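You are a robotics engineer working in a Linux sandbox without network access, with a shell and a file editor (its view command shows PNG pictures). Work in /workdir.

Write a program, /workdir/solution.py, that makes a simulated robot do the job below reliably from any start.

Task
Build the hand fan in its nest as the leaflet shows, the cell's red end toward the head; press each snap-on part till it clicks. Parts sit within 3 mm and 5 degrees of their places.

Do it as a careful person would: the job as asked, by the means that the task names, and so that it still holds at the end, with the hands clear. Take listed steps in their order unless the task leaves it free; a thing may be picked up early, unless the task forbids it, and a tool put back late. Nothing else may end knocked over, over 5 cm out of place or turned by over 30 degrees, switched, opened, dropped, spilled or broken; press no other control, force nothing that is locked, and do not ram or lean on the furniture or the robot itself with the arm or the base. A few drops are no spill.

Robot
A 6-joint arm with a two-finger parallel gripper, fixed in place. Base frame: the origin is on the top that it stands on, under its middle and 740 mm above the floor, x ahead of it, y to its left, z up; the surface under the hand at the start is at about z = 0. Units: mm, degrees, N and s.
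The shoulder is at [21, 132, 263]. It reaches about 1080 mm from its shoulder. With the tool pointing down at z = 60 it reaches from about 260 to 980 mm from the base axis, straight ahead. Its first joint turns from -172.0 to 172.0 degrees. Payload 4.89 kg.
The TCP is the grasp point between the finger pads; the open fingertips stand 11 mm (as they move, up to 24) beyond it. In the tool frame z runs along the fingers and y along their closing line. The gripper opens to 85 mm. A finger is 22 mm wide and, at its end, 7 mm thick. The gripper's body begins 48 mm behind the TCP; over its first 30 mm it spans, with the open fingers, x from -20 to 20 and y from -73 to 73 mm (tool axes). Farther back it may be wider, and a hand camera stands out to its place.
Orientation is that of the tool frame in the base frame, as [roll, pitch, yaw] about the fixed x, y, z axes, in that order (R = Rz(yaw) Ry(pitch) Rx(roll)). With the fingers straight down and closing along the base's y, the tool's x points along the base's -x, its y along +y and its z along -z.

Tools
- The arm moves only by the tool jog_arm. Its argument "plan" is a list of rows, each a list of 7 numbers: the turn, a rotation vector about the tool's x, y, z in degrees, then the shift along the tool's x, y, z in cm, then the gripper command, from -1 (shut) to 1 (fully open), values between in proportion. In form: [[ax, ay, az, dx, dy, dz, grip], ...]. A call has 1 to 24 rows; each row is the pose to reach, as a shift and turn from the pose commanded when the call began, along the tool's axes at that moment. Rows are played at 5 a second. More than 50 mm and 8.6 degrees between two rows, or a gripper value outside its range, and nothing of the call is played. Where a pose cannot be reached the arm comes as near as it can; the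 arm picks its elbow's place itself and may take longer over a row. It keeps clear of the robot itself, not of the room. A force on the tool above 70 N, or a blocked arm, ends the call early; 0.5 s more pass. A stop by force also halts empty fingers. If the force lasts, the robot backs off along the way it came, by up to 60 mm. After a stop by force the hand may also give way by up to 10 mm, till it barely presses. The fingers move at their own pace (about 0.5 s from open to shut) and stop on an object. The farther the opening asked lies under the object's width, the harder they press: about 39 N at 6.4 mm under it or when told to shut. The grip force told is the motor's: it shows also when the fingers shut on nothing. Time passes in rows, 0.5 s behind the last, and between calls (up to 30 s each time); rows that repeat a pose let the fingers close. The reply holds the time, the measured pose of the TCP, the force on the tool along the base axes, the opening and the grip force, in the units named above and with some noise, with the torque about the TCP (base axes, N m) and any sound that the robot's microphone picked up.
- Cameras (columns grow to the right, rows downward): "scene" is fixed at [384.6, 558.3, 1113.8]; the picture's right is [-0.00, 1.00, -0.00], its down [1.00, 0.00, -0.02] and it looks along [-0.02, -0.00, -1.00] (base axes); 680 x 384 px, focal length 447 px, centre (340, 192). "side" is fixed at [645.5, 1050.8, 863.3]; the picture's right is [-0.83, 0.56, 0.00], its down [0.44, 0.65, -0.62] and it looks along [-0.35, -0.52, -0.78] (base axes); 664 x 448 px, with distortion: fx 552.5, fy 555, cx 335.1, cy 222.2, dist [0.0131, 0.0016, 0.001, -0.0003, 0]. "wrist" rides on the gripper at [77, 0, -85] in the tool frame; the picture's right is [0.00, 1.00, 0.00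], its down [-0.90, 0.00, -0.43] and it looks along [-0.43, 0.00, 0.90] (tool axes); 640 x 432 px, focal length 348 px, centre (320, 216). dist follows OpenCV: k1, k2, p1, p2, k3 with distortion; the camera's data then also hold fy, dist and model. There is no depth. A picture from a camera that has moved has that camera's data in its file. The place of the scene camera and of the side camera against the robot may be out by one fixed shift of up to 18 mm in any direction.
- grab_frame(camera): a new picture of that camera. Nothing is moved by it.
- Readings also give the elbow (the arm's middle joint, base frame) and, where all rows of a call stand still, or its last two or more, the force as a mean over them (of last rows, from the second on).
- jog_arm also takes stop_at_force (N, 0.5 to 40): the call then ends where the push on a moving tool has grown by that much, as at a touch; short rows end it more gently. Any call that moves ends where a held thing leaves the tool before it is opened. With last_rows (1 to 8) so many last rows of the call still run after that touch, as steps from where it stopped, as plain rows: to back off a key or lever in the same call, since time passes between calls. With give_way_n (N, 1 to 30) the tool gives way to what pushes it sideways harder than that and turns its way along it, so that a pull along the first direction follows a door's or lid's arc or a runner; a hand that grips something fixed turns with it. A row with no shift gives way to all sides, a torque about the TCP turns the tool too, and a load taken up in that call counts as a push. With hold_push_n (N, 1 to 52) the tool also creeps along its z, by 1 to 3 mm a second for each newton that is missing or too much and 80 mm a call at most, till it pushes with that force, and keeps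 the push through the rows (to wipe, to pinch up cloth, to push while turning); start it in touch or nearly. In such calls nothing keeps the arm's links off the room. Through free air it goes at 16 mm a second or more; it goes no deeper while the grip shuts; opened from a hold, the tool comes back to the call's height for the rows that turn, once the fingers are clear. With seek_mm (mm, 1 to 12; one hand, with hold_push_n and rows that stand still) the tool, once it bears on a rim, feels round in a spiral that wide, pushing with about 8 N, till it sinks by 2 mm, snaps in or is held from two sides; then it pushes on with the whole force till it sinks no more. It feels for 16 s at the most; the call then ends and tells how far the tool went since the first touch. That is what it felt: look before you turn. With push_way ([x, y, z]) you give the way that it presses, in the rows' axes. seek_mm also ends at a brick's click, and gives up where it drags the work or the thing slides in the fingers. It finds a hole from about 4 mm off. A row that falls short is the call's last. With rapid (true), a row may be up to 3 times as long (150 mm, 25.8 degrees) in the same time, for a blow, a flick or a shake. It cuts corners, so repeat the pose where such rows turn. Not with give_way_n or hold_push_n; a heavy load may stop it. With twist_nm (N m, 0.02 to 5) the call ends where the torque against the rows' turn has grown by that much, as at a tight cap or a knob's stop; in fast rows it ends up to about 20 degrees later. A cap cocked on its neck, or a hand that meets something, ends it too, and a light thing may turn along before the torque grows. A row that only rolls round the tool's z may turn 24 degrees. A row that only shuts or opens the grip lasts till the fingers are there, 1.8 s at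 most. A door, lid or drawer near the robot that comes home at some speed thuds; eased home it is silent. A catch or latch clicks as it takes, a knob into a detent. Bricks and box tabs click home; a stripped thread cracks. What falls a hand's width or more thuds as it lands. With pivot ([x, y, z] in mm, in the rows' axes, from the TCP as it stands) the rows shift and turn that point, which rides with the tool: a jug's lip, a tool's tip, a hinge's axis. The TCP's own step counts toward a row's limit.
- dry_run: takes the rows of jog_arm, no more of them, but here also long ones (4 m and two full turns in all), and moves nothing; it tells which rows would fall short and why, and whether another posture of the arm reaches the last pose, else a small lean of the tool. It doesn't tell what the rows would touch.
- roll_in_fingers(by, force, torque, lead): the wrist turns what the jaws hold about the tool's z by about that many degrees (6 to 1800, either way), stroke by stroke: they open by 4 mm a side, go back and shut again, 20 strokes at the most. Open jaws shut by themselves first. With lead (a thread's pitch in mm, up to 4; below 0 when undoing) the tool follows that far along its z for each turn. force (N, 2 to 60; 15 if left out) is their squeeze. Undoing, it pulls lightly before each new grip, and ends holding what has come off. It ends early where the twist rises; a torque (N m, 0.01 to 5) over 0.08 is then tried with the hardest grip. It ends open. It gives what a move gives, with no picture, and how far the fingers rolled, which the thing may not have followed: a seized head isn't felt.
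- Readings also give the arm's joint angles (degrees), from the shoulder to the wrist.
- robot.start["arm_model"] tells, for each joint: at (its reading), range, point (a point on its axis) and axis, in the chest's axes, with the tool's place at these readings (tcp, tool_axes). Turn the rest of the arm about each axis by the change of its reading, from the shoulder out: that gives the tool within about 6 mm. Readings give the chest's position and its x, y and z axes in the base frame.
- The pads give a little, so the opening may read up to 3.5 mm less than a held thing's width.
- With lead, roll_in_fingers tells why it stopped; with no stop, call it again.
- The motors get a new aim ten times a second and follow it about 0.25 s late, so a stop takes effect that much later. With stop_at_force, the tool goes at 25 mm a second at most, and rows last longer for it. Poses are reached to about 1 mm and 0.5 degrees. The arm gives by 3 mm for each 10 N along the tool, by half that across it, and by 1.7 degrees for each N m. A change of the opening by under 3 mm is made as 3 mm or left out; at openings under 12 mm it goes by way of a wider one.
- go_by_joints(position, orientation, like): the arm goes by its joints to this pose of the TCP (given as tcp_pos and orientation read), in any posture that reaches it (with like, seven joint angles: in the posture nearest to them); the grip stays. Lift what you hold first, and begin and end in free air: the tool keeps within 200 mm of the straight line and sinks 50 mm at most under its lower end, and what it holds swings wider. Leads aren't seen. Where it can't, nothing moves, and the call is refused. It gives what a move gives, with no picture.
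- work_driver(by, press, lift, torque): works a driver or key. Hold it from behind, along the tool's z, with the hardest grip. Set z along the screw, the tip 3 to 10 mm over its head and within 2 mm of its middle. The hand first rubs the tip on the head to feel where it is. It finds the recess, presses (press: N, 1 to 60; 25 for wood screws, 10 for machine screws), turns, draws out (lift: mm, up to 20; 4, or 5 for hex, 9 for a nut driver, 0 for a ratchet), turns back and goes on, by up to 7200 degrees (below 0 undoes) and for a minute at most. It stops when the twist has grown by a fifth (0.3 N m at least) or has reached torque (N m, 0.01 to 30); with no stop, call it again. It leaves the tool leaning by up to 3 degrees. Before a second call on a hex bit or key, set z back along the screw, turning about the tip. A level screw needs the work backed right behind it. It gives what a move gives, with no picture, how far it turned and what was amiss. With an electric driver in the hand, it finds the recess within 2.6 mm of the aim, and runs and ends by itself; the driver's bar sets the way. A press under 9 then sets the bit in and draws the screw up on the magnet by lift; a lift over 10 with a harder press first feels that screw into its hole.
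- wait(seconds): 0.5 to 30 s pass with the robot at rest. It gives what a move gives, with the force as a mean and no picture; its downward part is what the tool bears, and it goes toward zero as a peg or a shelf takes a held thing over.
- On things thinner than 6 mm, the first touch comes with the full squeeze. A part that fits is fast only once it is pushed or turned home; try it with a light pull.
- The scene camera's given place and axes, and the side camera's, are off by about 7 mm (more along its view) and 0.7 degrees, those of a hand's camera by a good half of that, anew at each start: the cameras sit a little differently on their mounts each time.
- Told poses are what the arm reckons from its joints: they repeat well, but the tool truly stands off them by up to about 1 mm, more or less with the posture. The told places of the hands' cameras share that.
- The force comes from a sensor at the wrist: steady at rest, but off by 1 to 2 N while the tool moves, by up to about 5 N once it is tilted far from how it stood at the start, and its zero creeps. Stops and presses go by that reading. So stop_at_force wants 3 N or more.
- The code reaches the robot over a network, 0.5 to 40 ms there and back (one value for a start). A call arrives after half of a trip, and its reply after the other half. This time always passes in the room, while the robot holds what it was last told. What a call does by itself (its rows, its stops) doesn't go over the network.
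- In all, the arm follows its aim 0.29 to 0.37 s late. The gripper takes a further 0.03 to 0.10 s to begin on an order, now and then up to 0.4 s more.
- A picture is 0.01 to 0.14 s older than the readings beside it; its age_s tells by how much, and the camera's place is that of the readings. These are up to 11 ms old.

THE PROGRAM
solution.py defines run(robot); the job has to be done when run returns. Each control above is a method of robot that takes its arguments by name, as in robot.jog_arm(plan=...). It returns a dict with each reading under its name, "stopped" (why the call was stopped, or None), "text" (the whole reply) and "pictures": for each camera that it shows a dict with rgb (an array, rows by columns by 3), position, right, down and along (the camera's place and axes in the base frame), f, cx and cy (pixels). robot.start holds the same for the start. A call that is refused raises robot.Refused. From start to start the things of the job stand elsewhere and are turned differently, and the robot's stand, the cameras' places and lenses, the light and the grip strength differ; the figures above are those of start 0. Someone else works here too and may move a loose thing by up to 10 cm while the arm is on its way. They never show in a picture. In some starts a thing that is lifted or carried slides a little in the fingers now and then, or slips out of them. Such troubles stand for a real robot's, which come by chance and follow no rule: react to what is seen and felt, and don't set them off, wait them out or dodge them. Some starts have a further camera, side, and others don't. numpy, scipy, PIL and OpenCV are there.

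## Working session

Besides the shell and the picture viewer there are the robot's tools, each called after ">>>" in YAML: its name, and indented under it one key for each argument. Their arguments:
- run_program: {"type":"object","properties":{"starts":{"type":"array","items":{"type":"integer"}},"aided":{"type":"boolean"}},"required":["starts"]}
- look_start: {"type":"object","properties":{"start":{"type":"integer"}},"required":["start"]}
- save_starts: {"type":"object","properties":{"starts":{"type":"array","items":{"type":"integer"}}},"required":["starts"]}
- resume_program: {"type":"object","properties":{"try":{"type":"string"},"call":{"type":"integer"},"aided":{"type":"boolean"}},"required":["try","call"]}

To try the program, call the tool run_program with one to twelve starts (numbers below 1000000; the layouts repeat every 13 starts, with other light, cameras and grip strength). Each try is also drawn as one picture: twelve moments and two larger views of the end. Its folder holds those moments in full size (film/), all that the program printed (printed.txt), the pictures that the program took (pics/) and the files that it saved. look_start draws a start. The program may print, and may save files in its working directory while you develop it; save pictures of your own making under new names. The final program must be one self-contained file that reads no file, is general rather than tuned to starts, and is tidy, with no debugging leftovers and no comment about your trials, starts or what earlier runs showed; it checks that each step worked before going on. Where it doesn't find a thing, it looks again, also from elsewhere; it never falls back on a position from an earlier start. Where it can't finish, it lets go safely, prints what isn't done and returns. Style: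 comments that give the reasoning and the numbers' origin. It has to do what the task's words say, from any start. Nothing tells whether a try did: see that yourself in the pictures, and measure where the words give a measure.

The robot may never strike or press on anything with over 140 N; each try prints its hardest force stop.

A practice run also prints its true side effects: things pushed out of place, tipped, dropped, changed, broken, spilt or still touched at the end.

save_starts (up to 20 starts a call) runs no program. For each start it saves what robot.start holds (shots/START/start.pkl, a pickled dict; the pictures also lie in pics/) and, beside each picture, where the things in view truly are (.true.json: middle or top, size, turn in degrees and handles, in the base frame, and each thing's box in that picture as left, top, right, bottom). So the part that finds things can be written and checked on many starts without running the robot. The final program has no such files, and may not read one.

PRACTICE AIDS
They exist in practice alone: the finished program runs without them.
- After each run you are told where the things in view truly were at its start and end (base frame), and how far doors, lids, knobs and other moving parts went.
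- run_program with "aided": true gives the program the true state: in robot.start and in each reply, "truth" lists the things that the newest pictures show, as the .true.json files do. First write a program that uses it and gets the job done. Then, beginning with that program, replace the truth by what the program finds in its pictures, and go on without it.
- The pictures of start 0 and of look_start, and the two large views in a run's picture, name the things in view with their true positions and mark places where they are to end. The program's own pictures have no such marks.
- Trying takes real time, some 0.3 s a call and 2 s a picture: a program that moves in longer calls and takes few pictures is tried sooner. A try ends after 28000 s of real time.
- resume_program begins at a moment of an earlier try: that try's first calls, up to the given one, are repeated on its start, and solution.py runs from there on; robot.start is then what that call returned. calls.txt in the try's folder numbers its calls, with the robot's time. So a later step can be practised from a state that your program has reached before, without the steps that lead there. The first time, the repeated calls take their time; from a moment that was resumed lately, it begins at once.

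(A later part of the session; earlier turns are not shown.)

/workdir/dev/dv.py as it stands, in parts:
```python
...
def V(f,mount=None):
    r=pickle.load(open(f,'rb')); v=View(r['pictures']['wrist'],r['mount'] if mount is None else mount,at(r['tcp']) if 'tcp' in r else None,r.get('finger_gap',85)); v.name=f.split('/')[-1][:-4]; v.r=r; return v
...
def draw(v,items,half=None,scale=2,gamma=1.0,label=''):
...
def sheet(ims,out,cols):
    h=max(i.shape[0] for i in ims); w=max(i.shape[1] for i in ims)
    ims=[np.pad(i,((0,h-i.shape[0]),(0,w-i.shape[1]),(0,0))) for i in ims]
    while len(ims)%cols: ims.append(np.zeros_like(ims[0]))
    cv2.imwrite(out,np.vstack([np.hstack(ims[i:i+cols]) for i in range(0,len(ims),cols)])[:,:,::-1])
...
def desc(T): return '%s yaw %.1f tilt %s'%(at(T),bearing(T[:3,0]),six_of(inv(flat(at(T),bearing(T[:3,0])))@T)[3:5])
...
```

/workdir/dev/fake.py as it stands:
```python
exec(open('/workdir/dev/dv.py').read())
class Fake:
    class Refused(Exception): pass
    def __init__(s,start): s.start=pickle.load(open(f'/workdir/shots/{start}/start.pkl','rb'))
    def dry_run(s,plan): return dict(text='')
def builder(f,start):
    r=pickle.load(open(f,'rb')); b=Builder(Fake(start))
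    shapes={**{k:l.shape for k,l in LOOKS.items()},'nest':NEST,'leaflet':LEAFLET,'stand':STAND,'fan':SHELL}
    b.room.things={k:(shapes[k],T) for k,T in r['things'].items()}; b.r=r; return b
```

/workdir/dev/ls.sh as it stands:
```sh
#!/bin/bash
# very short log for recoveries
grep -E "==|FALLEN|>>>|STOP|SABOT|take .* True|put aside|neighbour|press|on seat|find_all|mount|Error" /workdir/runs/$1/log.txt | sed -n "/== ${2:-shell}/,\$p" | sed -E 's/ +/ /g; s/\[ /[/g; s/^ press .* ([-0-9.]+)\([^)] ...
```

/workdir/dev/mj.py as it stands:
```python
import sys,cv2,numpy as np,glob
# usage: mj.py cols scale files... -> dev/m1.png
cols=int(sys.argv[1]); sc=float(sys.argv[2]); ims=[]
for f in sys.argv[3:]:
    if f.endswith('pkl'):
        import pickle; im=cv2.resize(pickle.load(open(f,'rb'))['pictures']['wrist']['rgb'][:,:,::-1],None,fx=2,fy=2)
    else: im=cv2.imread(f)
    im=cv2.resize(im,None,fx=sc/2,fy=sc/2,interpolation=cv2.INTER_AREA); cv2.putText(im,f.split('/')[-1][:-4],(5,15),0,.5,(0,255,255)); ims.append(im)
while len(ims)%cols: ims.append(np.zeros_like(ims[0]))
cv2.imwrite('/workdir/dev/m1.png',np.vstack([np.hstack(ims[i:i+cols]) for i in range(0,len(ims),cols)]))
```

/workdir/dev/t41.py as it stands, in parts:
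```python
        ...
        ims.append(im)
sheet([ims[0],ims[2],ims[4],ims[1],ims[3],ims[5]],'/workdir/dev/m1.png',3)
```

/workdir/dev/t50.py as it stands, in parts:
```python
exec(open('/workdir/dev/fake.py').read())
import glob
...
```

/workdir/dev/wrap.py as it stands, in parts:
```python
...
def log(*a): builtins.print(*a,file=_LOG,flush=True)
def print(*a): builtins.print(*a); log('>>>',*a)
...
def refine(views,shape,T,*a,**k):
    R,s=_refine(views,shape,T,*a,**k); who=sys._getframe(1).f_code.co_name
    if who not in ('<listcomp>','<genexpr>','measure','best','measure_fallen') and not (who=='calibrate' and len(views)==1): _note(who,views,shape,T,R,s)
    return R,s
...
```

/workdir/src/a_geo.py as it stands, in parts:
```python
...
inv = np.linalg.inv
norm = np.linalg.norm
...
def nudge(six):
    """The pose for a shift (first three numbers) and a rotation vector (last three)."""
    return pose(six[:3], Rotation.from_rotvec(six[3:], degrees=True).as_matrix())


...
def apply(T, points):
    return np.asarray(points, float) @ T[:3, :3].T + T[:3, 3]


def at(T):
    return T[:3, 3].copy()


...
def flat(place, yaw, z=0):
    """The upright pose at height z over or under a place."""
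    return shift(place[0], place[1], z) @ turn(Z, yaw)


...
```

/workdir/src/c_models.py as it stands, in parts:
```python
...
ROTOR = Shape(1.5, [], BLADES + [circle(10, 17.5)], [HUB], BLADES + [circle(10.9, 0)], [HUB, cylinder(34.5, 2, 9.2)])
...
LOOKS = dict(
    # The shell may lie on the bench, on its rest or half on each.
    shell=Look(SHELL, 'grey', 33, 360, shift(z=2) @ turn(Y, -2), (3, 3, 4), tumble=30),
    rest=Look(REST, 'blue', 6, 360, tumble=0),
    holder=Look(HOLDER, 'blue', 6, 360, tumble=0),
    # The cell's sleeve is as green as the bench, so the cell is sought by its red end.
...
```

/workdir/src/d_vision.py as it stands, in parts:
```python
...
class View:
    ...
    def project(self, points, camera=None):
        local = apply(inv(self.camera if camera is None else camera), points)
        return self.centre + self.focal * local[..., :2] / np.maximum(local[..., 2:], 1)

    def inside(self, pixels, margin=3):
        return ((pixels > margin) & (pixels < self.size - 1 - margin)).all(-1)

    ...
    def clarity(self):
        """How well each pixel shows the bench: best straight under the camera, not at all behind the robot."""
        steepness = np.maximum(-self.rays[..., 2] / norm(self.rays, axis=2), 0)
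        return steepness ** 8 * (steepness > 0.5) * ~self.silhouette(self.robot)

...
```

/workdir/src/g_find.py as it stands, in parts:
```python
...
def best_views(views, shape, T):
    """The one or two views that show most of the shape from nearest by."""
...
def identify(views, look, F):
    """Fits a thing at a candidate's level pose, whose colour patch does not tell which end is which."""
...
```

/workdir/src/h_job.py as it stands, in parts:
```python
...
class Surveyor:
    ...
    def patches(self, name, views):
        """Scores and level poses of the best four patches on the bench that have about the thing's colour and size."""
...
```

```bash
cd /workdir; dev/ls.sh 039_start25 | cut -c1-1500; dev/ls.sh 039_start27 | cut -c1-1500
```

```text
== shell call 60 t 73.8 | take shell True lean 5 w 36 g31.3 | SABOTAGE shell [-127.92 -3.66 99.17] | FALLEN shell 026 [527.8 -247.2 39.1] tilt 13 sup 0.41 true [527.0, -251.0, 34.0] 8 44s | find_all missing [] | FALLEN shell 041 [526.8 -250.8 39.4] tilt 8 sup 0.86 true [527.0, -251.0, 34.0] 8 45s | take shell True lean 0 w 36 g31.6 | put aside [469.64 -354.29 67.9 ] | FALLEN shell 050 [440.7 -334.8 23.1] tilt 5 sup 0.91 true [439.0, -339.0, 18.0] 5 45s | take shell True lean 6 w 36 g31.6 | press 0.7 F8  | on seat shell
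== motor call 242 t 446.9 | take motor True lean 0 w 24 g23.6 | SABOTAGE motor [1.24 14.54 99.79] | FALLEN motor 071 [0. 0. 12.] tilt 0 sup 0.00 true [548.0, -86.0, -18.0] 180 0s | FALLEN motor 078 [0. 0. 12.] tilt 0 sup 0.00 true [548.0, -86.0, -17.0] 180 0s | FALLEN motor 080 [625.9 109.2 17.2] tilt 129 sup 0.44 true [548.0, -86.0, -17.0] 180 2s | FALLEN motor 082 [623.9 106. 20.7] tilt 118 sup 0.44 true [548.0, -86.0, -17.0] 180 1s | find_all missing ['rotor'] | find_all missing ['rotor'] |>>> motor: the motor is no longer where it was seen | FALLEN motor 107 [654.2 -83.5 82.6] tilt 111 sup 0.48 true [548.0, -86.0, -17.0] 180 3s |>>> motor: the motor is no longer where it was seen | FALLEN motor 112 [655.3 -81.2 81.2] tilt 106 sup 0.48 true [548.0, -86.0, -17.0] 180 3s |>>> motor: the motor is no longer where it was seen | FALLEN motor 117 [653.8 -89.4 84.2] tilt 126 sup 0.51 true [548.0, -86.0, -16.0] 180 4s |>>> motor: the motor is no longer where it was seen | FALLEN motor 122 [654.6 -82.2 82.3] tilt 106 sup 0.46 true [548.0, -86.0, -16.0] 180 3s |>>> motor: the motor is no longer where it was seen | FALLEN motor 127 [655.6 -82.1 80.8] tilt 112 sup 0.47 true [548.0, -86.0, -18.0] 180 4s |>>> motor: the motor is no longer where it was seen | FALLEN motor 132 [654.6 -84.9 84.6] tilt 98 sup 0.52 true [548.0, -86.0, -18.0] 180 3s |>>> motor: the motor is no longer where it was seen | FALLEN motor 137 [654.3 -84.5 84.7] tilt 97 sup 0.51 true [548.0, -86.0, -17.0] 180 3s |>>>
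== rotor call 801 t 1271.5 | find_all missing [] | find_all missing [] |>>> GAVE UP rotor the rotor is nowhere to be seen
== board call 860 t 1348.4 | take board True lean 0 w 26 g26.0 | put aside [713.82 -275.75 59.4 ] | take board True lean 40 w 26 g26.0 | SABOTAGE board [-104.23 -112.59 45.08] | FALLEN board 258 [625.3 -366.8 10.8] tilt 82 sup 0.80 true [626.0, -367.0, 9.0] 98 23s | take board True lean 1 w 26 g26.0 | put aside [647.7 -466.22 59.6 ] | FALLEN board 268 [647. -466.1 4.7] tilt 95 sup 0.78 true [648.0, -466.0, 3.0] 95 28s | take board True lean 40 w 26 g26.0 | press 0.1 F8  | take board True lean 1 w 26 g26.0 | press 0.3 F18  | FALLEN board 283 [582.8 -194.8 35.6] tilt 7 sup 0.56 true [582.0, -195.0, 35.0] 1 27s |>>> board: the fingers met something over the board | on seat board
== cell call 1080 t 1731.9 | take cell True lean 0 w 18 g18.0 | SABOTAGE cell [-94.47 -28.64 99.64] | FALLEN cell 302 [628.5 -274.8 56.9] tilt 28 sup 0.36 true [651.0, -315.0, 15.0] 33 4s | FALLEN cell 309 [650.5 -314.7 16.2] tilt 0 sup 0.96 true [651.0, -315.0, 15.0] 33 4s | take cell True lean 11 w 18 g17.2 | put aside [690.22 -256.68 71.02] | FALLEN cell 318 [691.9 -255.3 10. ] tilt 1 sup 0.97 true [692.0, -255.0, 9.0] 34 4s | take cell True lean 0 w 18 g18.0 | press 6.9 F5  | on seat cell | press -0.2 F4 CLICK
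== cover call 1240 t 1969.7 | take cover True lean 0 w 36 g36.0 | SABOTAGE cover [-100.54 -14.18 100.36] | FALLEN cover 339 [633.8 -274.4 27. ] tilt 92 sup 0.41 true [647.0, -287.0, 10.0] 180 49s | FALLEN cover 346 [647.4 -287. 10.7] tilt 172 sup 0.69 true [647.0, -287.0, 10.0] 180 47s | take cover True lean 51 w 36 g36.4 | put aside [672.69 -265.05 92.8 ] | FALLEN cover 355 [689.4 -257.6 45.1] tilt 90 sup 0.73 true [692.0, -255.0, 44.0] 90 50s | take cover True lean 50 w 36 g36.0 | put aside [756.12 -334.61 62.3 ] | FALLEN cover 364 [755.9 -319.7 12.1] tilt 0 sup 0.98 true [756.0, -320.0, 10.0] 0 48s | take cover True lean 0 w 36 g36.0 | press -0.0 F24 CLICK
== knob call 1430 t 2374.4 | take knob True lean 10 w 16 g15.6 | put aside [732.3 -382.38 62.9 ] | take knob True lean 0 w 16 g15.6 | SABOTAGE knob [-71.25 -129.97 59.12] | FALLEN knob 382 [693.8 -293.4 6.3] tilt 179 sup 0.81 true [694.0, -293.0, 5.0] 180 3s | take knob True lean 61 w 16 g15.1 | put aside [717.7 -261.43 63.2 ] | FALLEN knob 391 [713.3 -274.5 8.8] tilt 91 sup 0.65 true [713.0, -275.0, 8.0] 90 3s | take knob True lean 40 w 16 g15.6 | put aside [710.46 -286.79 62.8 ] | FALLEN knob 400 [712. -279.7 6.4] tilt 179 sup 0.85 true [712.0, -280.0, 5.0] 180 3s | take knob True lean 61 w 16 g16.0 | put aside [714.5 -263.23 63.2 ] | FALLEN knob 409 [716.2 -272.6 8.8] tilt 84 sup 0.73 true [716.0, -273.0, 8.0] 84 3s | take knob True lean 60 w 16 g16.0 | put aside [714. -267.12 62.8 ] | FALLEN knob 418 [713.8 -276. 5.8] tilt 0 sup 0.87 true [714.0, -276.0, 5.0] 0 3s | take knob True lean 0 w 16 g16.0 | press -0.0 F15 CLICK
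== tail call 1676 t 2784.2 | take tail True lean 50 w 34 g34.3 | put aside [388.64 -256.51 62.8 ] | take tail True lean 0 w 34 g34.3 | SABOTAGE tail [-149.13 84.62 73.64] | FALLEN tail 436 [492.2 -146.9 12.3] tilt 127 sup 0.63 true [494.0, -148.0, 6.0] 128 46s | take tail True lean 39 w 34 g34.3 | put aside [371.37 -257.99 66.2 ] | FALLEN tail 445 [390.6 -252.2 13.2] tilt 1 sup 0.68 true [391.0, -252.0, 12.0] 0 44s | take tail True lean 0 w 34 g34.3 | press 13.9(-1.7,0.1) g34.3 | press 0.3 F26 CLICK
== guard call 1829 t 3065.8 | take guard True lean 0 w 24 g23.6 | SABOTAGE guard [2.05 -57.42 97.27] | on seat guard | on seat guard | on seat guard | on seat guard | on seat guard | press -4.1(0.2,-0.6) g0.0 | on seat guard | on seat guard | on seat guard | on seat guard | on seat guard | on seat guard | on seat guard | on seat guard | on seat guard | on seat guard |>>> GAVE UP guard too many rounds
== cap call 2102 t 3524.5 | take cap True lean 0 w 32 g31.3 | SABOTAGE cap [0.01 -0.22 94.65] | FALLEN cap 524 [662.1 -215.3 29.5] tilt 133 sup 0.43 true [664.0, -187.0, 29.0] 68 3s | FALLEN cap 531 [706.4 -204.6 1.6] tilt 139 sup 0.39 true [664.0, -187.0, 29.0] 68 4s | FALLEN cap 535 [677.7 -240.9 6.2] tilt 88 sup 0.35 true [664.0, -187.0, 29.0] 68 4s | FALLEN cap 539 [688.7 -243. -12.1] tilt 134 sup 0.40 true [664.0, -187.0, 29.0] 68 4s | find_all missing [] | FALLEN cap 551 [671.8 -238.7 6. ] tilt 148 sup 0.37 true [664.0, -187.0, 29.0] 68 4s | FALLEN cap 555 [701.6 -207.8 -13.4] tilt 134 sup 0.37 true [664.0, -187.0, 29.0] 68 4s | FALLEN cap 559 [711.4 -231.8 -12.5] tilt 132 sup 0.41 true [664.0, -187.0, 29.0] 68 4s | find_all missing [] | FALLEN cap 575 [714. -208. 4.] tilt 64 sup 0.39 true [664.0, -187.0, 29.0] 68 4s | FALLEN cap 579 [675.2 -219.9 -4.9] tilt 60 sup 0.36 true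 [664.0, -187.0, 29.0] 68 4s | FALLEN cap 583 [685.8 -243.8 -16. ] tilt 157 sup 0.41 true [664.0, -187.0, 29.0] 68 4s |>>> cap: the cap is not in the middle of the fingers |>>> cap: the cap is not in the middle of the fingers |>>> cap: the fingers did not get hold of the cap | FALLEN cap 593 [657.9 -218.9 32.5] tilt 137 sup 0.42 true [664.0, -187.0, 29.0] 68 4s | FALLEN cap 600 [706.2 -205.9 -1.1] tilt 74 sup 0.39 true [664.0, -187.0, 29.0] 68 4s | FALLEN cap 604 [674.1 -239.1 8.6] tilt 70 sup 0.43 true [664.0, -187.0, 29.0] 68 4s | FALLEN cap 608 [683.2 -247.8 3.6] tilt 77 sup 0.38 true [664.0, -187

== shell call 42 t 58.8 | take shell True lean 7 w 36 g31.2 | SABOTAGE shell [-67.77 29.34 99.51] | FALLEN shell 020 [553.3 -114.1 79.5] tilt 153 sup 0.09 true [475.0, -67.0, 27.0] 176 45s | FALLEN shell 027 [469.3 -74.5 9.5] tilt 178 sup 0.18 true [475.0, -67.0, 27.0] 176 43s | FALLEN shell 031 [475.9 -74.2 20.4] tilt 176 sup 0.27 true [475.0, -67.0, 27.0] 176 45s | find_all missing [] | FALLEN shell 043 [472.5 -66.7 25. ] tilt 175 sup 0.75 true [475.0, -67.0, 27.0] 176 43s |>>> shell: the shell is no longer where it was seen | FALLEN shell 051 [477.5 -69. 23. ] tilt 175 sup 0.76 true [475.0, -67.0, 27.0] 176 41s |>>> shell: the shell is no longer where it was seen | FALLEN shell 059 [466.9 -68.5 -0.3] tilt 172 sup 0.20 true [475.0, -67.0, 27.0] 176 43s | FALLEN shell 063 [468.4 -63.4 24.7] tilt 173 sup 0.69 true [475.0, -67.0, 27.0] 176 44s |>>> shell: the shell is no longer where it was seen | FALLEN shell 071 [472.2 -73.7 2.6] tilt 176 sup 0.19 true [475.0, -67.0, 27.0] 176 43s | FALLEN shell 075 [476.5 -73.6 3.6] tilt 168 sup 0.21 true [475.0, -67.0, 27.0] 176 43s | FALLEN shell 079 [469. -70.8 15.9] tilt 159 sup 0.10 true [475.0, -67.0, 27.0] 176 44s | FALLEN shell 083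 [515.8 -120.2 34.1] tilt 161 sup 0.07 true [475.0, -67.0, 27.0] 176 45s | find_all missing [] | FALLEN shell 098 [474.6 -85.5 -13.8] tilt 170 sup 0.11 true [475.0, -67.0, 27.0] 176 43s | FALLEN shell 102 [471.5 -73.5 10. ] tilt 151 sup 0.12 true [475.0, -67.0, 27.0] 176 46s | find_all missing [] | FALLEN 
```

```bash
cd /workdir && dev/ls.sh 039_start28 | cut -c1-1500
```

```text
== shell call 41 t 65.0 | take shell True lean 3 w 36 g31.8 | SABOTAGE shell [-84.99 0. 67.96] | on seat shell
== motor call 81 t 138.5 | take motor True lean 0 w 24 g23.4 |>>> motor: stopped in row 13: the held thing left the tool | FALLEN motor 028 [453.7 232.9 12.4] tilt 0 sup 0.82 true [454.0, 233.0, 12.0] 0 4s | take motor True lean 0 w 24 g23.4 |>>> motor: stopped in row 15: the held thing left the tool | FALLEN motor 037 [203.6 368. 18.6] tilt 0 sup 0.79 true [204.0, 368.0, 18.0] 0 4s | take motor True lean 0 w 24 g24.1 | press 0.1 F20 CLICK
== rotor call 198 t 329.8 | take rotor True lean 20 w 22 g21.7 | SABOTAGE rotor [-258.26 241.07 78.63] | FALLEN rotor 053 [372.4 257.6 8.5] tilt 0 sup 0.93 true [372.0, 257.0, 8.0] 0 10s | take rotor True lean 0 w 22 g22.0 | press 0.1 F32 CLICK
== board call 287 t 468.1 |>>> board: the board lies the other way round | take board True lean 35 w 26 g25.9 | SABOTAGE board [-178.9 -130.44 57.29] | FALLEN board 072 [224.5 611.6 3.8] tilt 90 sup 0.73 true [224.0, 612.0, 3.0] 90 26s |>>> board: the fingers did not get hold of the board | FALLEN board 082 [221.2 614.9 4.1] tilt 90 sup 0.76 true [221.0, 615.0, 3.0] 90 26s |>>> board: the fingers did not get hold of the board | FALLEN board 092 [219.9 612.4 4. ] tilt 92 sup 0.75 true [219.0, 612.0, 3.0] 90 27s |>>> board: the board is no longer where it was seen | FALLEN board 102 [155.5 615.6 3.7] tilt 91 sup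 0.74 true [155.0, 616.0, 3.0] 90 27s | take board True lean 51 w 20 g15.7 | put aside [158.94 744.59 59.8 ] | FALLEN board 112 [117.7 727.2 4. ] tilt 90 sup 0.79 true [118.0, 727.0, 3.0] 90 27s |>>> board: the fingers did not get hold of the board | FALLEN board 122 [115.5 725.6 4. ] tilt 91 sup 0.77 true [116.0, 725.0, 3.0] 90 27s |>>> board: the fingers did not get hold of the board | FALLEN board 132 [113.1 722.8 4.1] tilt 90 sup 0.76 true [113.0, 723.0, 3.0] 90 27s |>>> board: the fingers did not get hold of the board | FALLEN board 142 [111.1 720.5 4. ] tilt 91 sup 0.73 true [111.0, 720.0, 3.0] 90 27s |>>> board: the fingers did not get hold of the board | FALLEN board 152 [112.5 721. 4. ] tilt 90 sup 0.77 true [113.0, 721.0, 3.0] 90 27s |>>> board: the fingers did not get hold of the board | FALLEN board 162 [111.5 718.1 4. ] tilt 90 sup 0.76 true [112.0, 718.0, 3
== cell call 837 t 1741.0 | take cell True lean 0 w 18 g17.8 | SABOTAGE cell [-97.82 -57.43 91.87] | FALLEN cell 215 [210.4 574.6 14.4] tilt 178 sup 0.47 true [214.0, 600.0, 9.0] 14 3s |>>> cell: the fingers met something over the cell | FALLEN cell 220 [205.7 590. 30.8] tilt 173 sup 0.46 true [214.0, 602.0, 9.0] 11 4s |>>> cell: the fingers did not get hold of the cell | FALLEN cell 229 [214.1 602.1 10.1] tilt 0 sup 0.96 true [214.0, 602.0, 9.0] 11 4s | take cell True lean 0 w 18 g17.8 | press 5.7 F4  | on seat cell | press -0.3 F4 CLICK
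== cover call 986 t 1959.1 | take cover True lean 0 w 36 g36.0 | SABOTAGE cover [-92.87 -86.54 91.92] | FALLEN cover 249 [204.1 635.7 11.5] tilt 6 sup 0.97 true [204.0, 636.0, 12.0] 6 49s | take cover True lean 0 w 36 g36.0 |>>> cover: the cover has slid in the fingers | put aside [378.44 530.93 61.55] | FALLEN cover 259 [378.4 531.3 12. ] tilt 0 sup 0.98 true [378.0, 531.0, 10.0] 0 48s | take cover True lean 0 w 36 g36.0 | press 0.2 F15 CLICK
== knob call 1111 t 2212.8 | take knob True lean 0 w 16 g15.7 | SABOTAGE knob [-70.32 -76.97 104.82] | FALLEN knob 272 [192.9 587. 32.4] tilt 94 sup 0.25 true [195.0, 605.0, 8.0] 84 3s | FALLEN knob 279 [195.7 604.6 8.7] tilt 84 sup 0.76 true [195.0, 605.0, 8.0] 84 3s | take knob True lean 38 w 16 g16.1 | put aside [180.8 626.82 63.7 ] | FALLEN knob 288 [174.4 623.7 5.5] tilt 1 sup 0.91 true [174.0, 624.0, 5.0] 0 3s | take knob True lean 0 w 16 g16.1 | press -0.1 F21 CLICK
== tail call 1245 t 2423.9 | take tail True lean 40 w 24 g23.1 | put aside [373.64 273.3 61.4 ] | take tail True lean 0 w 34 g34.3 | SABOTAGE tail [-152.09 0.43 100.95] | FALLEN tail 307 [278.2 477.2 24.6] tilt 3 sup 0.49 true [277.0, 477.0, 24.0] 0 38s |>>> GAVE UP tail there is no room to fit the tail
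== guard call 1300 t 2510.0 | take guard True lean 0 w 24 g24.1 | SABOTAGE guard [-8.19 -28.81 108.35] | on seat guard | on seat guard | on seat guard | on seat guard | on seat guard | on seat guard | on seat guard | on seat guard | on seat guard | on seat guard | on seat guard | on seat guard | on seat guard | on seat guard | press -4.4(-0.4,-0.4) g0.0 | on seat guard |>>> GAVE UP guard too many rounds
== cap call 1571 t 2991.7 | take cap True lean 0 w 32 g31.5 | SABOTAGE cap [4.81 -72.12 105.44] | FALLEN cap 375 [122.5 573.6 32.1] tilt 128 sup 0.48 true [116.0, 616.0, 5.0] 0 4s |>>> cap: the fingers met something over the cap | FALLEN cap 380 [115.2 560. 39.9] tilt 117 sup 0.40 true [116.0, 618.0, 5.0] 0 4s | FALLEN cap 387 [116.1 617.6 5.8] tilt 1 sup 0.88 true [116.0, 618.0, 5.0] 0 4s | take cap True lean 0 w 32 g31.5 | press -3.4(-0.9,0.2) g31.5 | FALLEN cap 398 [119.3 499.6 46.4] tilt 0 sup 0.91 true [120.0, 500.0, 47.0] 0 4s | take cap True lean 0 w 32 g31.5 | put aside [139.01 620.53 62. ] | FALLEN cap 407 [139.2 621.5 5.8] tilt 0 sup 0.91 true [139.0, 622.0, 5.0] 0 4s | take cap True lean 0 w 32 g31.5 | press -2.5(0.2,0.1) g31.5 | FALLEN cap 418 [120.6 500.4 46.6] tilt 0 sup 0.94 true [121.0, 501.0, 47.0] 0 4s | take cap True lean 0 w 32 g31.8 | put aside [139.07 620.12 62.5 ] | FALLEN cap 427 [138.5 620.7 5.9] tilt 0 sup 0.91 true [139.0, 621.0, 5.0] 0 4s | take cap True lean 0 w 32 g31.1 | press -3.6(-0.6,0.5) g31.1 | FALLEN cap 438 [118.7 500. 46.5] tilt 0 sup 0.91 true [119.0, 500.0, 47.0] 0 4s | take cap True lean 0 w 32 g31.5 | put aside [139.49 619.76 62. ] | FALLEN cap 447 [140.1 620.5 5.8] tilt 0 sup 0.92 true [140.0, 621.0, 5.0] 0 4s | take cap True lean 0 w 32 g31.5 | press -3.5(-0.0,-0.2) g31.5 | FALLEN cap 458 [120.4 500.6 46.8] tilt 0 sup 0.93 true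 [121.0, 501.0, 47.0] 0 4s | take cap True lean 0 w 32 g31.5 | put aside [138.74 620.57 61.9 ] | FALLEN ca
```

```bash
cd /workdir
grep -n -E "find_all|== " runs/039_start25/log.txt | head -30; ls runs/039_start25 | grep -E "overviews.*pkl" | tr '\n' ' ' | cut -c1-1500; grep -n -A3 "on_seat BOARD" runs/039_start25/log.txt | cut -c1-220
```

```text
5:  find_all missing []
6:== shell call 60 t 73.8
15:  find_all missing []
34:== motor call 242 t 446.9
46:  find_all missing ['rotor']
47:  find_all missing ['rotor']
96:  find_all missing []
97:  find_all missing []
124:  find_all missing []
125:  find_all missing ['rotor']
130:== rotor call 801 t 1271.5
131:  find_all missing []
132:  find_all missing []
134:== board call 860 t 1348.4
184:== cell call 1080 t 1731.9
213:== cover call 1240 t 1969.7
247:== knob call 1430 t 2374.4
291:== tail call 1676 t 2784.2
318:== guard call 1829 t 3065.8
386:== cap call 2102 t 3524.5
398:  find_all missing []
402:  find_all missing []
422:  find_all missing []
426:  find_all missing []
437:  find_all missing []
440:  find_all missing []
451:  find_all missing []
455:  find_all missing []
482:  find_all missing []
486:  find_all missing []
006_overviews_.pkl 007_overviews_.pkl 008_overviews_.pkl 009_overviews_.pkl 010_overviews_.pkl 011_overviews_.pkl 012_overviews_.pkl 013_overviews_.pkl 014_overviews_.pkl 015_overviews_.pkl 016_overviews_.pkl 017_overviews_.pkl 018_overviews_.pkl 019_overviews_.pkl 033_overviews_shell.pkl 034_overviews_shell.pkl 035_overviews_shell.pkl 036_overviews_shell.pkl 037_overviews_shell.pkl 038_overviews_shell.pkl 039_overviews_shell.pkl 040_overviews_shell.pkl 083_overviews_motor.pkl 084_overviews_motor.pkl 085_overviews_motor.pkl 086_overviews_motor.pkl 087_overviews_motor.pkl 088_overviews_motor.pkl 089_overviews_motor.pkl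 090_overviews_motor.pkl 091_overviews_motor.pkl 092_overviews_motor.pkl 093_overviews_motor.pkl 094_overviews_motor.pkl 095_overviews_motor.pkl 096_overviews_motor.pkl 097_overviews_motor.pkl 098_overviews_motor.pkl 099_overviews_motor.pkl 1000_overviews_cap.pkl 1001_overviews_cap.pkl 1002_overviews_cap.pkl 1003_overviews_cap.pkl 1004_overviews_cap.pkl 1005_overviews_cap.pkl 1006_overviews_cap.pkl 1007_overviews_cap.pkl 1008_overviews_cap.pkl 1009_overviews_cap.pkl 100_overviews_motor.pkl 1010_overviews_cap.pkl 1011_overviews_cap.pkl 101_overviews_motor.pkl 102_overviews_motor.pkl 1044_overviews_cap.pkl 1045_overviews_cap.pkl 1046_overviews_cap.pkl 1047_overviews_cap.pkl 1048_overviews_cap.pkl 1049_overviews_cap.pkl 1050_overviews_cap.pkl 1051_overviews_cap.pkl 1064_overviews_cap.pkl 1065_overviews_cap.pkl 1066_overviews_cap.pkl 1067_overviews_cap.pkl 1068_overv
175:   fit on_seat BOARD_TOP ['279', '280', '281', '282'] [ 581.91 -195.11   25.48] yaw 44.6 tilt [0.53 5.07] moved [-0.96  0.53  0.09  0.54  2.74 -0.15] sup 0.67 
176-  FALLEN board ['283', '284', '285', '286'] at [ 582.8 -194.8   35.6] tilt 7 sup 0.56 true [582.0, -195.0, 35.0] 1 27s
177-  take board False False gap 85.2 call 1049
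178-   fit sight BOARD ['287'] [ 588.48 -195.7    25.78] yaw 42.8 tilt [-1.33  6.58] moved [ 4.6  -4.46  0.49 -0.04  0.15 -2.02] sup 0.53 
--
181:   fit on_seat BOARD_TOP ['288', '289', '290', '291'] [ 583.11 -194.27   25.39] yaw 44.7 tilt [ 0.13 -0.08] moved [-0.84  0.21  0.08  0.13  2.25  0.11] sup 0.75 
182-  on seat board
183-   fit refit FAN ['292', '293', '294', '295'] [ 622.35 -155.77   12.01] yaw 44.6 tilt [-0.01  0.1 ] moved [ 0.22  0.11 -0.19 -0.01  0.1   0.03] sup 0.77 
184-== cell call 1080 t 1731.9
```

```bash
cd /workdir && cat > dev/t51.py <<'E'
exec(open('/workdir/dev/fake.py').read())
R='/workdir/runs/039_start25/'
true=np.array((254,110,8.))
fs=sorted(glob.glob(R+'*overviews_rotor.pkl'))+sorted(glob.glob(R+'0[01]*overviews_.pkl'))+sorted(glob.glob(R+'08*overviews_motor.pkl'))
for f in fs:
    v=V(f); u=v.project(true).astype(int)
    if v.inside(u): print(v.name,at(v.camera),u,(v.rgb[u[1],u[0]],round(v.clarity[u[1],u[0]],3)))
fs=sorted(glob.glob(R+'*overviews_rotor.pkl')); print(len(fs))
b=builder(fs[-1],25); print({k:at(b.room[k]).round() for k in b.room.things}); print(apply(inv(b.room['nest']),true))
vs=[V(f) for f in fs[:9]]; print([(round(s,2),at(F)) for s,F in b.patches('rotor',vs)])
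E
python3 dev/t51.py
```

```text
231_overviews_rotor [ 324.   -310.1   326.09] [630 292] (array([ 40.,  75., 113.], dtype=float32), np.float64(0.017))
234_overviews_rotor [298.88 299.73 325.98] [149 171] (array([156., 206., 250.], dtype=float32), np.float64(0.279))
246_overviews_rotor [311.14 284.75 256.65] [103 175] (array([151., 213., 253.], dtype=float32), np.float64(0.174))
248_overviews_rotor [ 417.95 -234.56  255.89] [475 404] (array([29., 38., 47.], dtype=float32), np.float64(0.0))
008_overviews_ [545.25 134.14 356.18] [163 260] (array([114., 175., 233.], dtype=float32), np.float64(0.118))
011_overviews_ [ 204.62 -372.66  356.33] [547 353] (array([ 29.,  63., 100.], dtype=float32), np.float64(0.0))
012_overviews_ [ 317.81 -259.82  356.15] [584 252] (array([ 40.,  73., 108.], dtype=float32), np.float64(0.047))
013_overviews_ [ 331.   -345.47  355.78] [375 392] (array([ 36.,  72., 111.], dtype=float32), np.float64(0.017))
014_overviews_ [ 416.38 -260.97  355.78] [442 349] (array([ 51.,  88., 125.], dtype=float32), np.float64(0.033))
015_overviews_ [ 501.95 -119.9   356.45] [531 261] (array([ 77., 112., 154.], dtype=float32), np.float64(0.072))
016_overviews_ [474.52 -35.02 356.13] [525 195] (array([114., 166., 215.], dtype=float32), np.float64(0.165))
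084_overviews_motor [ 323.96 -310.64  325.81] [630 290] (array([ 36.,  76., 114.], dtype=float32), np.float64(0.016))
087_overviews_motor [ 210.59 -366.34  325.72] [562 366] (array([ 38.,  73., 108.], dtype=float32), np.float64(0.0))
088_overviews_motor [298.19 299.16 326.84] [148 170] (array([161., 210., 253.], dtype=float32), np.float64(0.284))
19
{'stand': array([0., 0., 0.]), 'nest': array([ 622., -156.,    0.]), 'leaflet': array([732., -93.,   0.]), 'fan': array([ 622., -156.,   12.]), 'rest': array([447., -91.,   0.]), 'holder': array([ 638., -341.,    0.]), 'cell': array([ 658., -352.,   16.]), 'knob': array([ 878., -425.,    0.]), 'guard': array([ 786., -517.,    0.]), 'cover': array([ 572., -471.,    0.]), 'cap': array([ 495., -529.,    0.]), 'tail': array([213., -74.,   0.]), 'board': array([ 750., -239.,    6.])}
[-74.76 447.84   8.  ]
[(np.float32(0.8), array([254., 112.,   0.]))]
```

```bash
cd /workdir && cat > dev/t51.py <<'E'
exec(open('/workdir/dev/fake.py').read())
R='/workdir/runs/039_start25/'
ims=[]
for fs in ([f for f in sorted(glob.glob(R+'*overviews_motor.pkl')) if 83<=int(f.split('/')[-1].split('_')[0])<=91],sorted(glob.glob(R+'0[01]*overviews_.pkl'))):
    b=builder(fs[-1],25); vs=[V(f) for f in fs]; b.room.things.pop('rotor',None)
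    for s,F in b.patches('rotor',vs):
        T,sup=identify(vs,LOOKS['rotor'],F); bv=best_views(vs,ROTOR,F); print(s,at(F),desc(T),sup,[v.name for v in bv])
        if norm(at(F)-(254,110,0))<20: ims+=[draw(v,[(ROTOR,T)],70,3) for v in bv]
sheet(ims,'/workdir/dev/m1.png',4)
E
python3 dev/t51.py
```

```text
0.8162909 [254. 110.   0.] [253.27 110.36   0.01] yaw -3.9 tilt [0. 0.] 0.24427480916030533 ['088_overviews_motor']
0.81157535 [256. 112.   0.] [254.88 111.92  -0.  ] yaw -11.7 tilt [0. 0.] 0.30694980694980695 ['016_overviews_', '008_overviews_']
0.58165914 [ 626. -322.    0.] [ 628.23 -323.86   -0.02] yaw -9.0 tilt [0. 0.] 0.16792452830188678 ['018_overviews_', '006_overviews_']
0.41094458 [512. -56.   0.] [510.81 -52.    -0.  ] yaw -1.2 tilt [0. 0.] 0.0830188679245283 ['015_overviews_', '017_overviews_']
0.41089427 [480. -24.   0.] [483.12 -23.99   0.02] yaw 0.6 tilt [0. 0.] 0.07076350093109869 ['016_overviews_', '015_overviews_']
```

View /workdir/dev/m1.png

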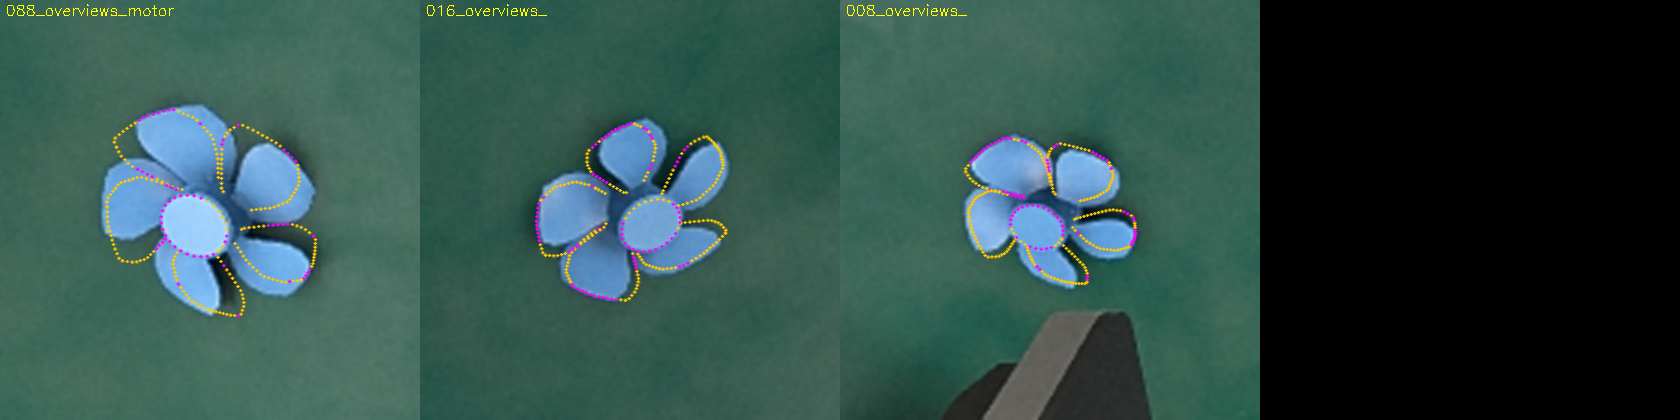

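```bash
cd /workdir && cat > dev/t52.py <<'E'
exec(open('/workdir/dev/fake.py').read())
R='/workdir/runs/039_start25/'
ims=[]
for a,true in ((391,(713,-275,8)),(409,(716,-273,8))):
    for i in range(a,a+4):
        f=glob.glob(R+'%03d_*.jpg'%i)[0]; v=V(f[:-4]+'.pkl'); u=(v.project(np.array(true,float))*2).astype(int)
        im=cv2.imread(f)[:,:,::-1]; ims.append(cv2.resize(np.ascontiguousarray(im[u[1]-55:u[1]+55,u[0]-55:u[0]+55]),None,fx=3,fy=3,interpolation=cv2.INTER_CUBIC))
sheet(ims,'/workdir/dev/m1.png',4)
E
python3 dev/t52.py; sed -n '/== knob/,/== tail/p' runs/039_start25/log.txt | grep -E "fit sight|FALLEN|take.*True|put aside|truth in" | cut -c1-200 | sed -n 8,30p
```

```text
  FALLEN knob ['382', '383', '384', '385'] at [ 693.8 -293.4    6.3] tilt 179 sup 0.81 true [694.0, -293.0, 5.0] 180 3s
   fit sight KNOB ['386'] [ 693.55 -294.32   10.93] yaw 131.4 tilt [179.77   0.  ] moved [ -0.68  -0.71   0.04  -0.32   0.48 -11.35] sup 0.83 
   fit sight KNOB ['387'] [ 693.96 -294.18   10.66] yaw 127.9 tilt [179.57  -0.  ] moved [-0.16  0.41  0.27 -0.2   0.36  3.47] sup 0.77 
  take knob True lean 61 w 16 gap 15.1 call 1492
  put aside [ 717.7  -261.43   63.2 ]
  FALLEN knob ['391', '392', '393', '394'] at [ 713.3 -274.5    8.8] tilt 91 sup 0.65 true [713.0, -275.0, 8.0] 90 3s
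   fit sight KNOB ['395'] [ 712.06 -279.18    9.24] yaw 70.4 tilt [-126.72   -4.12] moved [ 0.29 -0.02 -0.18 -0.4  -0.04 -0.01] sup 0.68 
   fit sight KNOB ['396'] [ 712.31 -279.42    9.54] yaw 72.0 tilt [-127.46   -3.14] moved [ 0.29  0.31 -0.17  0.6  -0.25 -0.02] sup 0.65 
  take knob True lean 40 w 16 gap 15.6 call 1531
  put aside [ 710.46 -286.79   62.8 ]
  FALLEN knob ['400', '401', '402', '403'] at [ 712.  -279.7    6.4] tilt 179 sup 0.85 true [712.0, -280.0, 5.0] 180 3s
   fit sight KNOB ['404'] [ 711.41 -280.48   10.8 ] yaw 129.3 tilt [179.69   0.  ] moved [-0.46 -0.88  0.29 -0.55  0.39 -9.32] sup 0.83 
   fit sight KNOB ['405'] [ 711.86 -280.51   10.68] yaw 130.3 tilt [-179.96   -0.  ] moved [-0.31  0.33  0.12  0.35  0.64 -1.02] sup 0.74 
  take knob True lean 61 w 16 gap 16.0 call 1568
  put aside [ 714.5  -263.23   63.2 ]
  FALLEN knob ['409', '410', '411', '412'] at [ 716.2 -272.6    8.8] tilt 84 sup 0.73 true [716.0, -273.0, 8.0] 84 3s
   fit sight KNOB ['413'] [ 716.05 -268.88    8.59] yaw 84.4 tilt [  1.57 -83.54] moved [ 0.15  0.35  0.96 -0.97  0.28 -0.12] sup 0.91 
   fit sight KNOB ['414'] [ 716.27 -269.04    8.5 ] yaw 84.2 tilt [  2.11 -83.53] moved [-0.1  -0.22  0.13  0.44  0.   -0.02] sup 0.88 
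  take knob True lean 60 w 16 gap 16.0 call 1606
  put aside [ 714.   -267.12   62.8 ]
  FALLEN knob ['418', '419', '420', '421'] at [ 713.8 -276.     5.8] tilt 0 sup 0.87 true [714.0, -276.0, 5.0] 0 3s
   fit sight KNOB ['422'] [ 714.04 -275.81    0.01] yaw -120.0 tilt [0. 0.] moved [-0.32  0.09  0.01  0.    0.    0.  ] sup 0.97 tint 0.98
   fit sight KNOB ['423'] [ 714.27 -275.68    0.05] yaw -120.0 tilt [0. 0.] moved [-0.23  0.13  0.04  0.    0.   -0.  ] sup 0.97 tint 0.99
```

View /workdir/dev/m1.png

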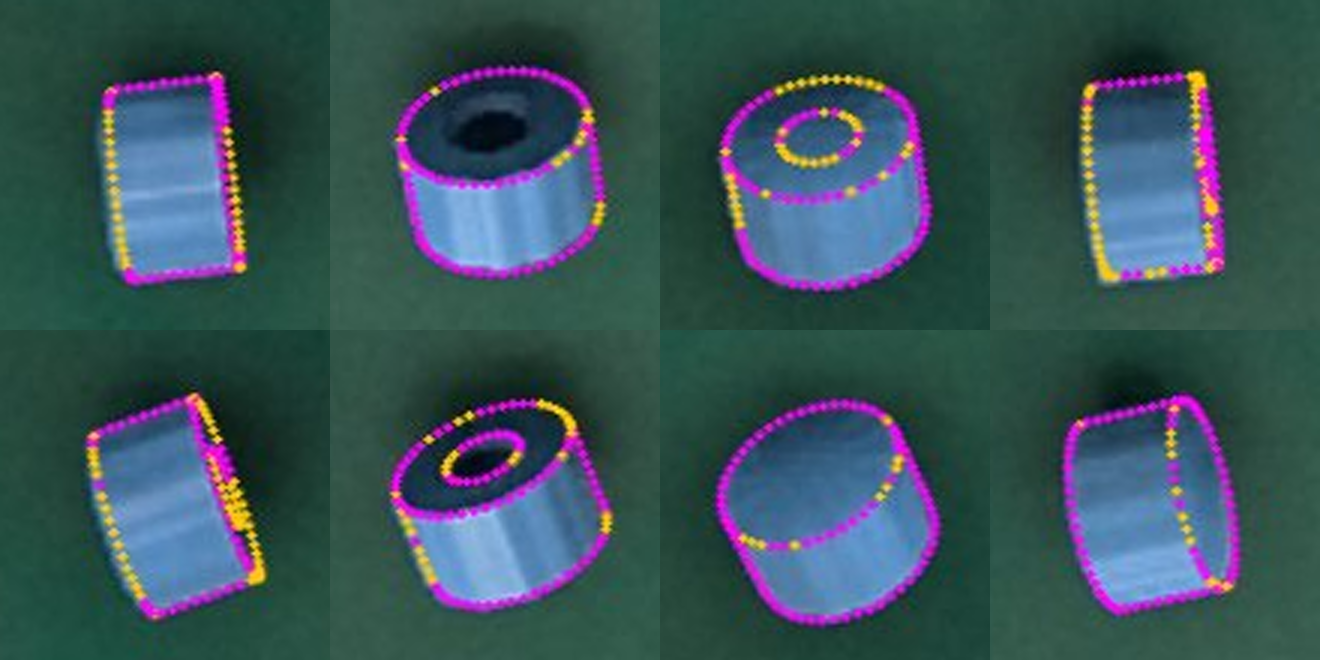

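```bash
cd /workdir && cat > dev/t53.py <<'E'
exec(open('/workdir/dev/fake.py').read())
import re
for R in ['039_start25','039_start28','038_start20','038_start21','037_start14','037_start16','037_start17']:
    fs={int(f.split('/')[-1].split('_')[0]):f for f in glob.glob(f'/workdir/runs/{R}/*_*.pkl')}
    n=0
    for l in open(f'/workdir/runs/{R}/log.txt'):
        m=re.match(r"\s+fit on_seat (\w+) \[(.*?)\] \[(.*?)\] yaw (\S+) tilt \[(.*?)\] .* sup (\S+)",l)
        if not m: continue
        if m[1]=='GUARD':
            n+=1
            if n>2: continue
        ids=[int(x.strip("' ")) for x in m[2].split(',')]
        if ids[0]>700: continue
        T=flat(np.array(m[3].split(),float),float(m[4]),float(m[3].split()[2]))@nudge(np.r_[0,0,0,np.array(m[5].split(),float),0])
        old=[k for k in sorted(fs) if k<ids[0] and ('_install_' in fs[k] or '_calibrate_' in fs[k])][-len(ids):]
        sh=globals()[m[1]]; vs=[V(fs[k],V(fs[ids[0]]).r['mount']) for k in old]
        fr=(2,2,2,2*(m[1]!='CELL'),2,2*(m[1] not in('GUARD','CAP','KNOB','MOTOR')))
        print(R,m[1],m[3],'now',m[6],'before %.2f'%refine(vs,sh,T,fr,(3,2,1.5))[1],flush=True)
E
python3 dev/t53.py
```

```text
039_start25 SHELL  619.76 -155.72   12.98 now 0.21 before 0.13
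039_start25 SHELL  622.15 -155.75   12.14 now 0.85 before 0.14
039_start25 MOTOR  620.86 -156.75   16.2  now 0.34 before 0.37
039_start25 MOTOR  620.86 -156.6    15.9  now 0.40 before 0.42
039_start25 MOTOR  620.62 -156.84   16.39 now 0.37 before 0.41
039_start25 MOTOR  621.4  -156.32   14.56 now 0.44 before 0.43
039_start25 BOARD_TOP  581.91 -195.11   25.48 now 0.67 before 0.47
039_start25 BOARD_TOP  583.11 -194.27   25.39 now 0.75 before 0.48
039_start25 CELL  554.42 -222.81   36.91 now 0.38 before 0.36
039_start25 CELL  552.92 -223.76   40.28 now 0.84 before 0.37
039_start25 COVER  556.92 -217.66   34.01 now 0.43 before 0.44
039_start25 GUARD  621.87 -156.06   52.84 now 0.56 before 0.55
039_start25 GUARD  621.82 -156.17   52.45 now 0.55 before 0.55
039_start25 CAP  624.33 -156.23   56.44 now 0.25 before 0.23
039_start28 SHELL 119.83 499.83  12.32 now 0.84 before 0.15
039_start28 CELL 215.32 500.08  32.81 now 0.39 before 0.46
039_start28 CELL 216.99 500.83  39.4  now 0.84 before 0.29
039_start28 TAIL 256.37 499.84  25.03 now 0.18 before 0.20
039_start28 GUARD 119.7  499.71  53.11 now 0.51 before 0.52
039_start28 GUARD 120.44 499.79  52.72 now 0.54 before 0.55
039_start28 CAP 119.45 499.77  53.78 now 0.40 before 0.20
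039_start28 CAP 121.48 499.67  54.18 now 0.38 before 0.25
039_start28 CAP 119.83 499.43  54.21 now 0.34 before 0.25
039_start28 CAP 120.57 500.49  53.22 now 0.43 before 0.22
039_start28 CAP 119.57 500.27  53.33 now 0.44 before 0.21
039_start28 CAP 120.16 500.81  52.21 now 0.45 before 0.22
038_start20 SHELL  69.47 549.43  12.21 now 0.83 before 0.14
038_start20 MOTOR  71.18 549.3   16.52 now 0.37 before 0.32
038_start20 BOARD_TOP 124.67 549.83  25.22 now 0.69 before 0.46
038_start20 CELL 166.6  550.79  40.   now 0.79 before 0.33
038_start20 CAP  69.27 550.    54.61 now 0.17 before 0.21
038_start21 SHELL  169.38 -449.93   12.   now 0.79 before 0.12
038_start21 ROTOR  170.06 -450.76   34.91 now 0.24 before 0.24
038_start21 BOARD_TOP  224.43 -448.9    24.99 now 0.62 before 0.31
038_start21 CELL  264.81 -449.05   33.38 now 0.34 before 0.34
038_start21 CELL  266.34 -448.97   39.74 now 0.80 before 0.29
038_start21 COVER  260.18 -447.47   33.52 now 0.36 before 0.36
037_start14 SHELL  622.28 -155.13   12.07 now 0.85 before 0.14
037_start17 SHELL 169.57 549.65  12.11 now 0.81 before 0.13
```

```bash
cd /workdir && grep -E "sight|take" runs/039_start27/log.txt | cut -c1-200 | head; python3 dev/mj.py 3 0.5 runs/039_start27/043*.jpg runs/039_start27/044*.jpg runs/039_start27/045*.jpg runs/039_start27/046*.jpg runs/039_start27/047*.jpg runs/039_start27/055*.jpg
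```

```text
   fit sight SHELL ['014'] [451.75 -23.89   7.89] yaw 20.9 tilt [-0.94 -6.86] moved [-0.02 -0.57 -0.    0.02  0.49 -0.18] sup 0.95 tint 0.89
   fit sight SHELL ['015'] [451.84 -24.06   7.88] yaw 20.9 tilt [-1.59 -6.73] moved [ 0.02 -0.19 -0.02 -0.64  0.13  0.04] sup 0.91 tint 0.85
  take shell True lean 7 w 36 gap 31.2 call 51
  take shell False False gap 85.2 call 159
   fit sight SHELL ['047'] [496.86 -26.61  46.86] yaw 62.6 tilt [-177.19   -0.17] moved [ 2.44 -3.19  0.35  0.73 -0.42 -8.96] sup 0.00 
  take shell False False gap 85.2 call 189
   fit sight SHELL ['055'] [497.58 -23.38  44.81] yaw 64.9 tilt [-178.56   -0.08] moved [ 5.28 -3.35  0.5   0.48 -0.14 -5.98] sup 0.00 
  take shell False False gap 85.2 call 234
   fit sight SHELL ['067'] [499.6  -31.39  46.56] yaw 54.5 tilt [-175.46   -0.3 ] moved [ 0.7   1.02 -0.01  0.54 -0.46 -5.96] sup 0.00 
```

View /workdir/dev/m1.png

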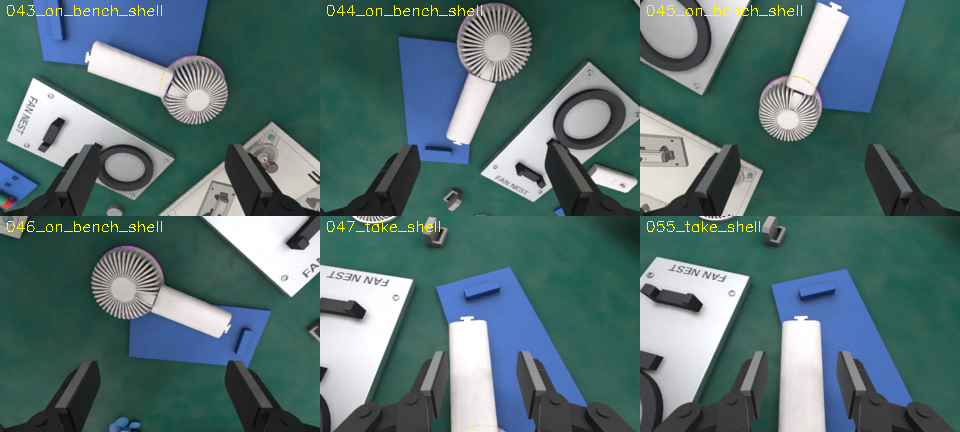

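```bash
cd /workdir && cat > dev/t52.py <<'E'
R='/workdir/runs/039_start28/'
exec(open('/workdir/dev/fake.py').read())
ims=[]
for i in (112,113,114,115,116,117,118,119):
    f=glob.glob(R+'%03d_*.jpg'%i)
    if not f: continue
    f=f[0]; v=V(f[:-4]+'.pkl'); u=(v.project(np.array((118,727,3.)))*2).astype(int); h=int(22*2*348/norm(at(v.camera)-(118,727,3)))
    im=cv2.imread(f)[:,:,::-1]; ims.append(cv2.resize(cv2.getRectSubPix(np.ascontiguousarray(im),(2*h,2*h),tuple(map(float,u))),(400,400),interpolation=cv2.INTER_CUBIC)); print(f)
sheet(ims,'/workdir/dev/m1.png',4)
E
python3 dev/t52.py; grep -n -E "== board|SABOTAGE board|FALLEN board|== cell|SABOTAGE (tail|guard)" runs/039_start28/log.txt | head -5; grep -n "take board" runs/039_start28/log.txt | head -3; awk '$1>=300 && $1<=330' runs/039_start28/calls.txt | tr '\n' ';'
```

```text
/workdir/runs/039_start28/112_on_bench_board.jpg
/workdir/runs/039_start28/113_on_bench_board.jpg
/workdir/runs/039_start28/114_on_bench_board.jpg
/workdir/runs/039_start28/115_on_bench_board.jpg
/workdir/runs/039_start28/117_take_board.jpg
/workdir/runs/039_start28/118_take_board.jpg
53:== board call 287 t 468.1
62:  SABOTAGE board at [297.98 631.17  57.29] in nest frame [-178.9  -130.44   57.29]
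64:  FALLEN board ['072', '073', '074', '075'] at [224.5 611.6   3.8] tilt 90 sup 0.73 true [224.0, 612.0, 3.0] 90 26s
68:  FALLEN board ['082', '083', '084', '085'] at [221.2 614.9   4.1] tilt 90 sup 0.76 true [221.0, 615.0, 3.0] 90 26s
72:  FALLEN board ['092', '093', '094', '095'] at [219.9 612.4   4. ] tilt 92 sup 0.75 true [219.0, 612.0, 3.0] 90 27s
61:  take board True lean 35 w 26 gap 25.9 call 306
77:  take board False False gap 85.0 call 450
80:  take board True lean 51 w 20 gap 15.7 call 458
300 489.8 s jog_arm;301 489.8 s grab_frame;302 490.9 s jog_arm;303 493.3 s jog_arm;304 493.3 s grab_frame;305 494.5 s jog_arm;306 495.4 s jog_arm;307 495.5 s dry_run;308 501.9 s jog_arm;309 503.1 s jog_arm;310 504.4 s jog_arm;311 505.9 s jog_arm;312 507.1 s jog_arm;313 507.2 s dry_run;314 511.5 s jog_arm;315 511.5 s grab_frame;316 511.6 s dry_run;317 515.5 s jog_arm;318 515.5 s grab_frame;319 515.6 s dry_run;320 520.9 s jog_arm;321 522.4 s jog_arm;322 522.4 s grab_frame;323 522.7 s dry_run;324 526.4 s jog_arm;325 526.4 s grab_frame;326 526.5 s dry_run;327 530.4 s jog_arm;328 530.4 s grab_frame;329 530.5 s dry_run;330 535.8 s jog_arm;
```

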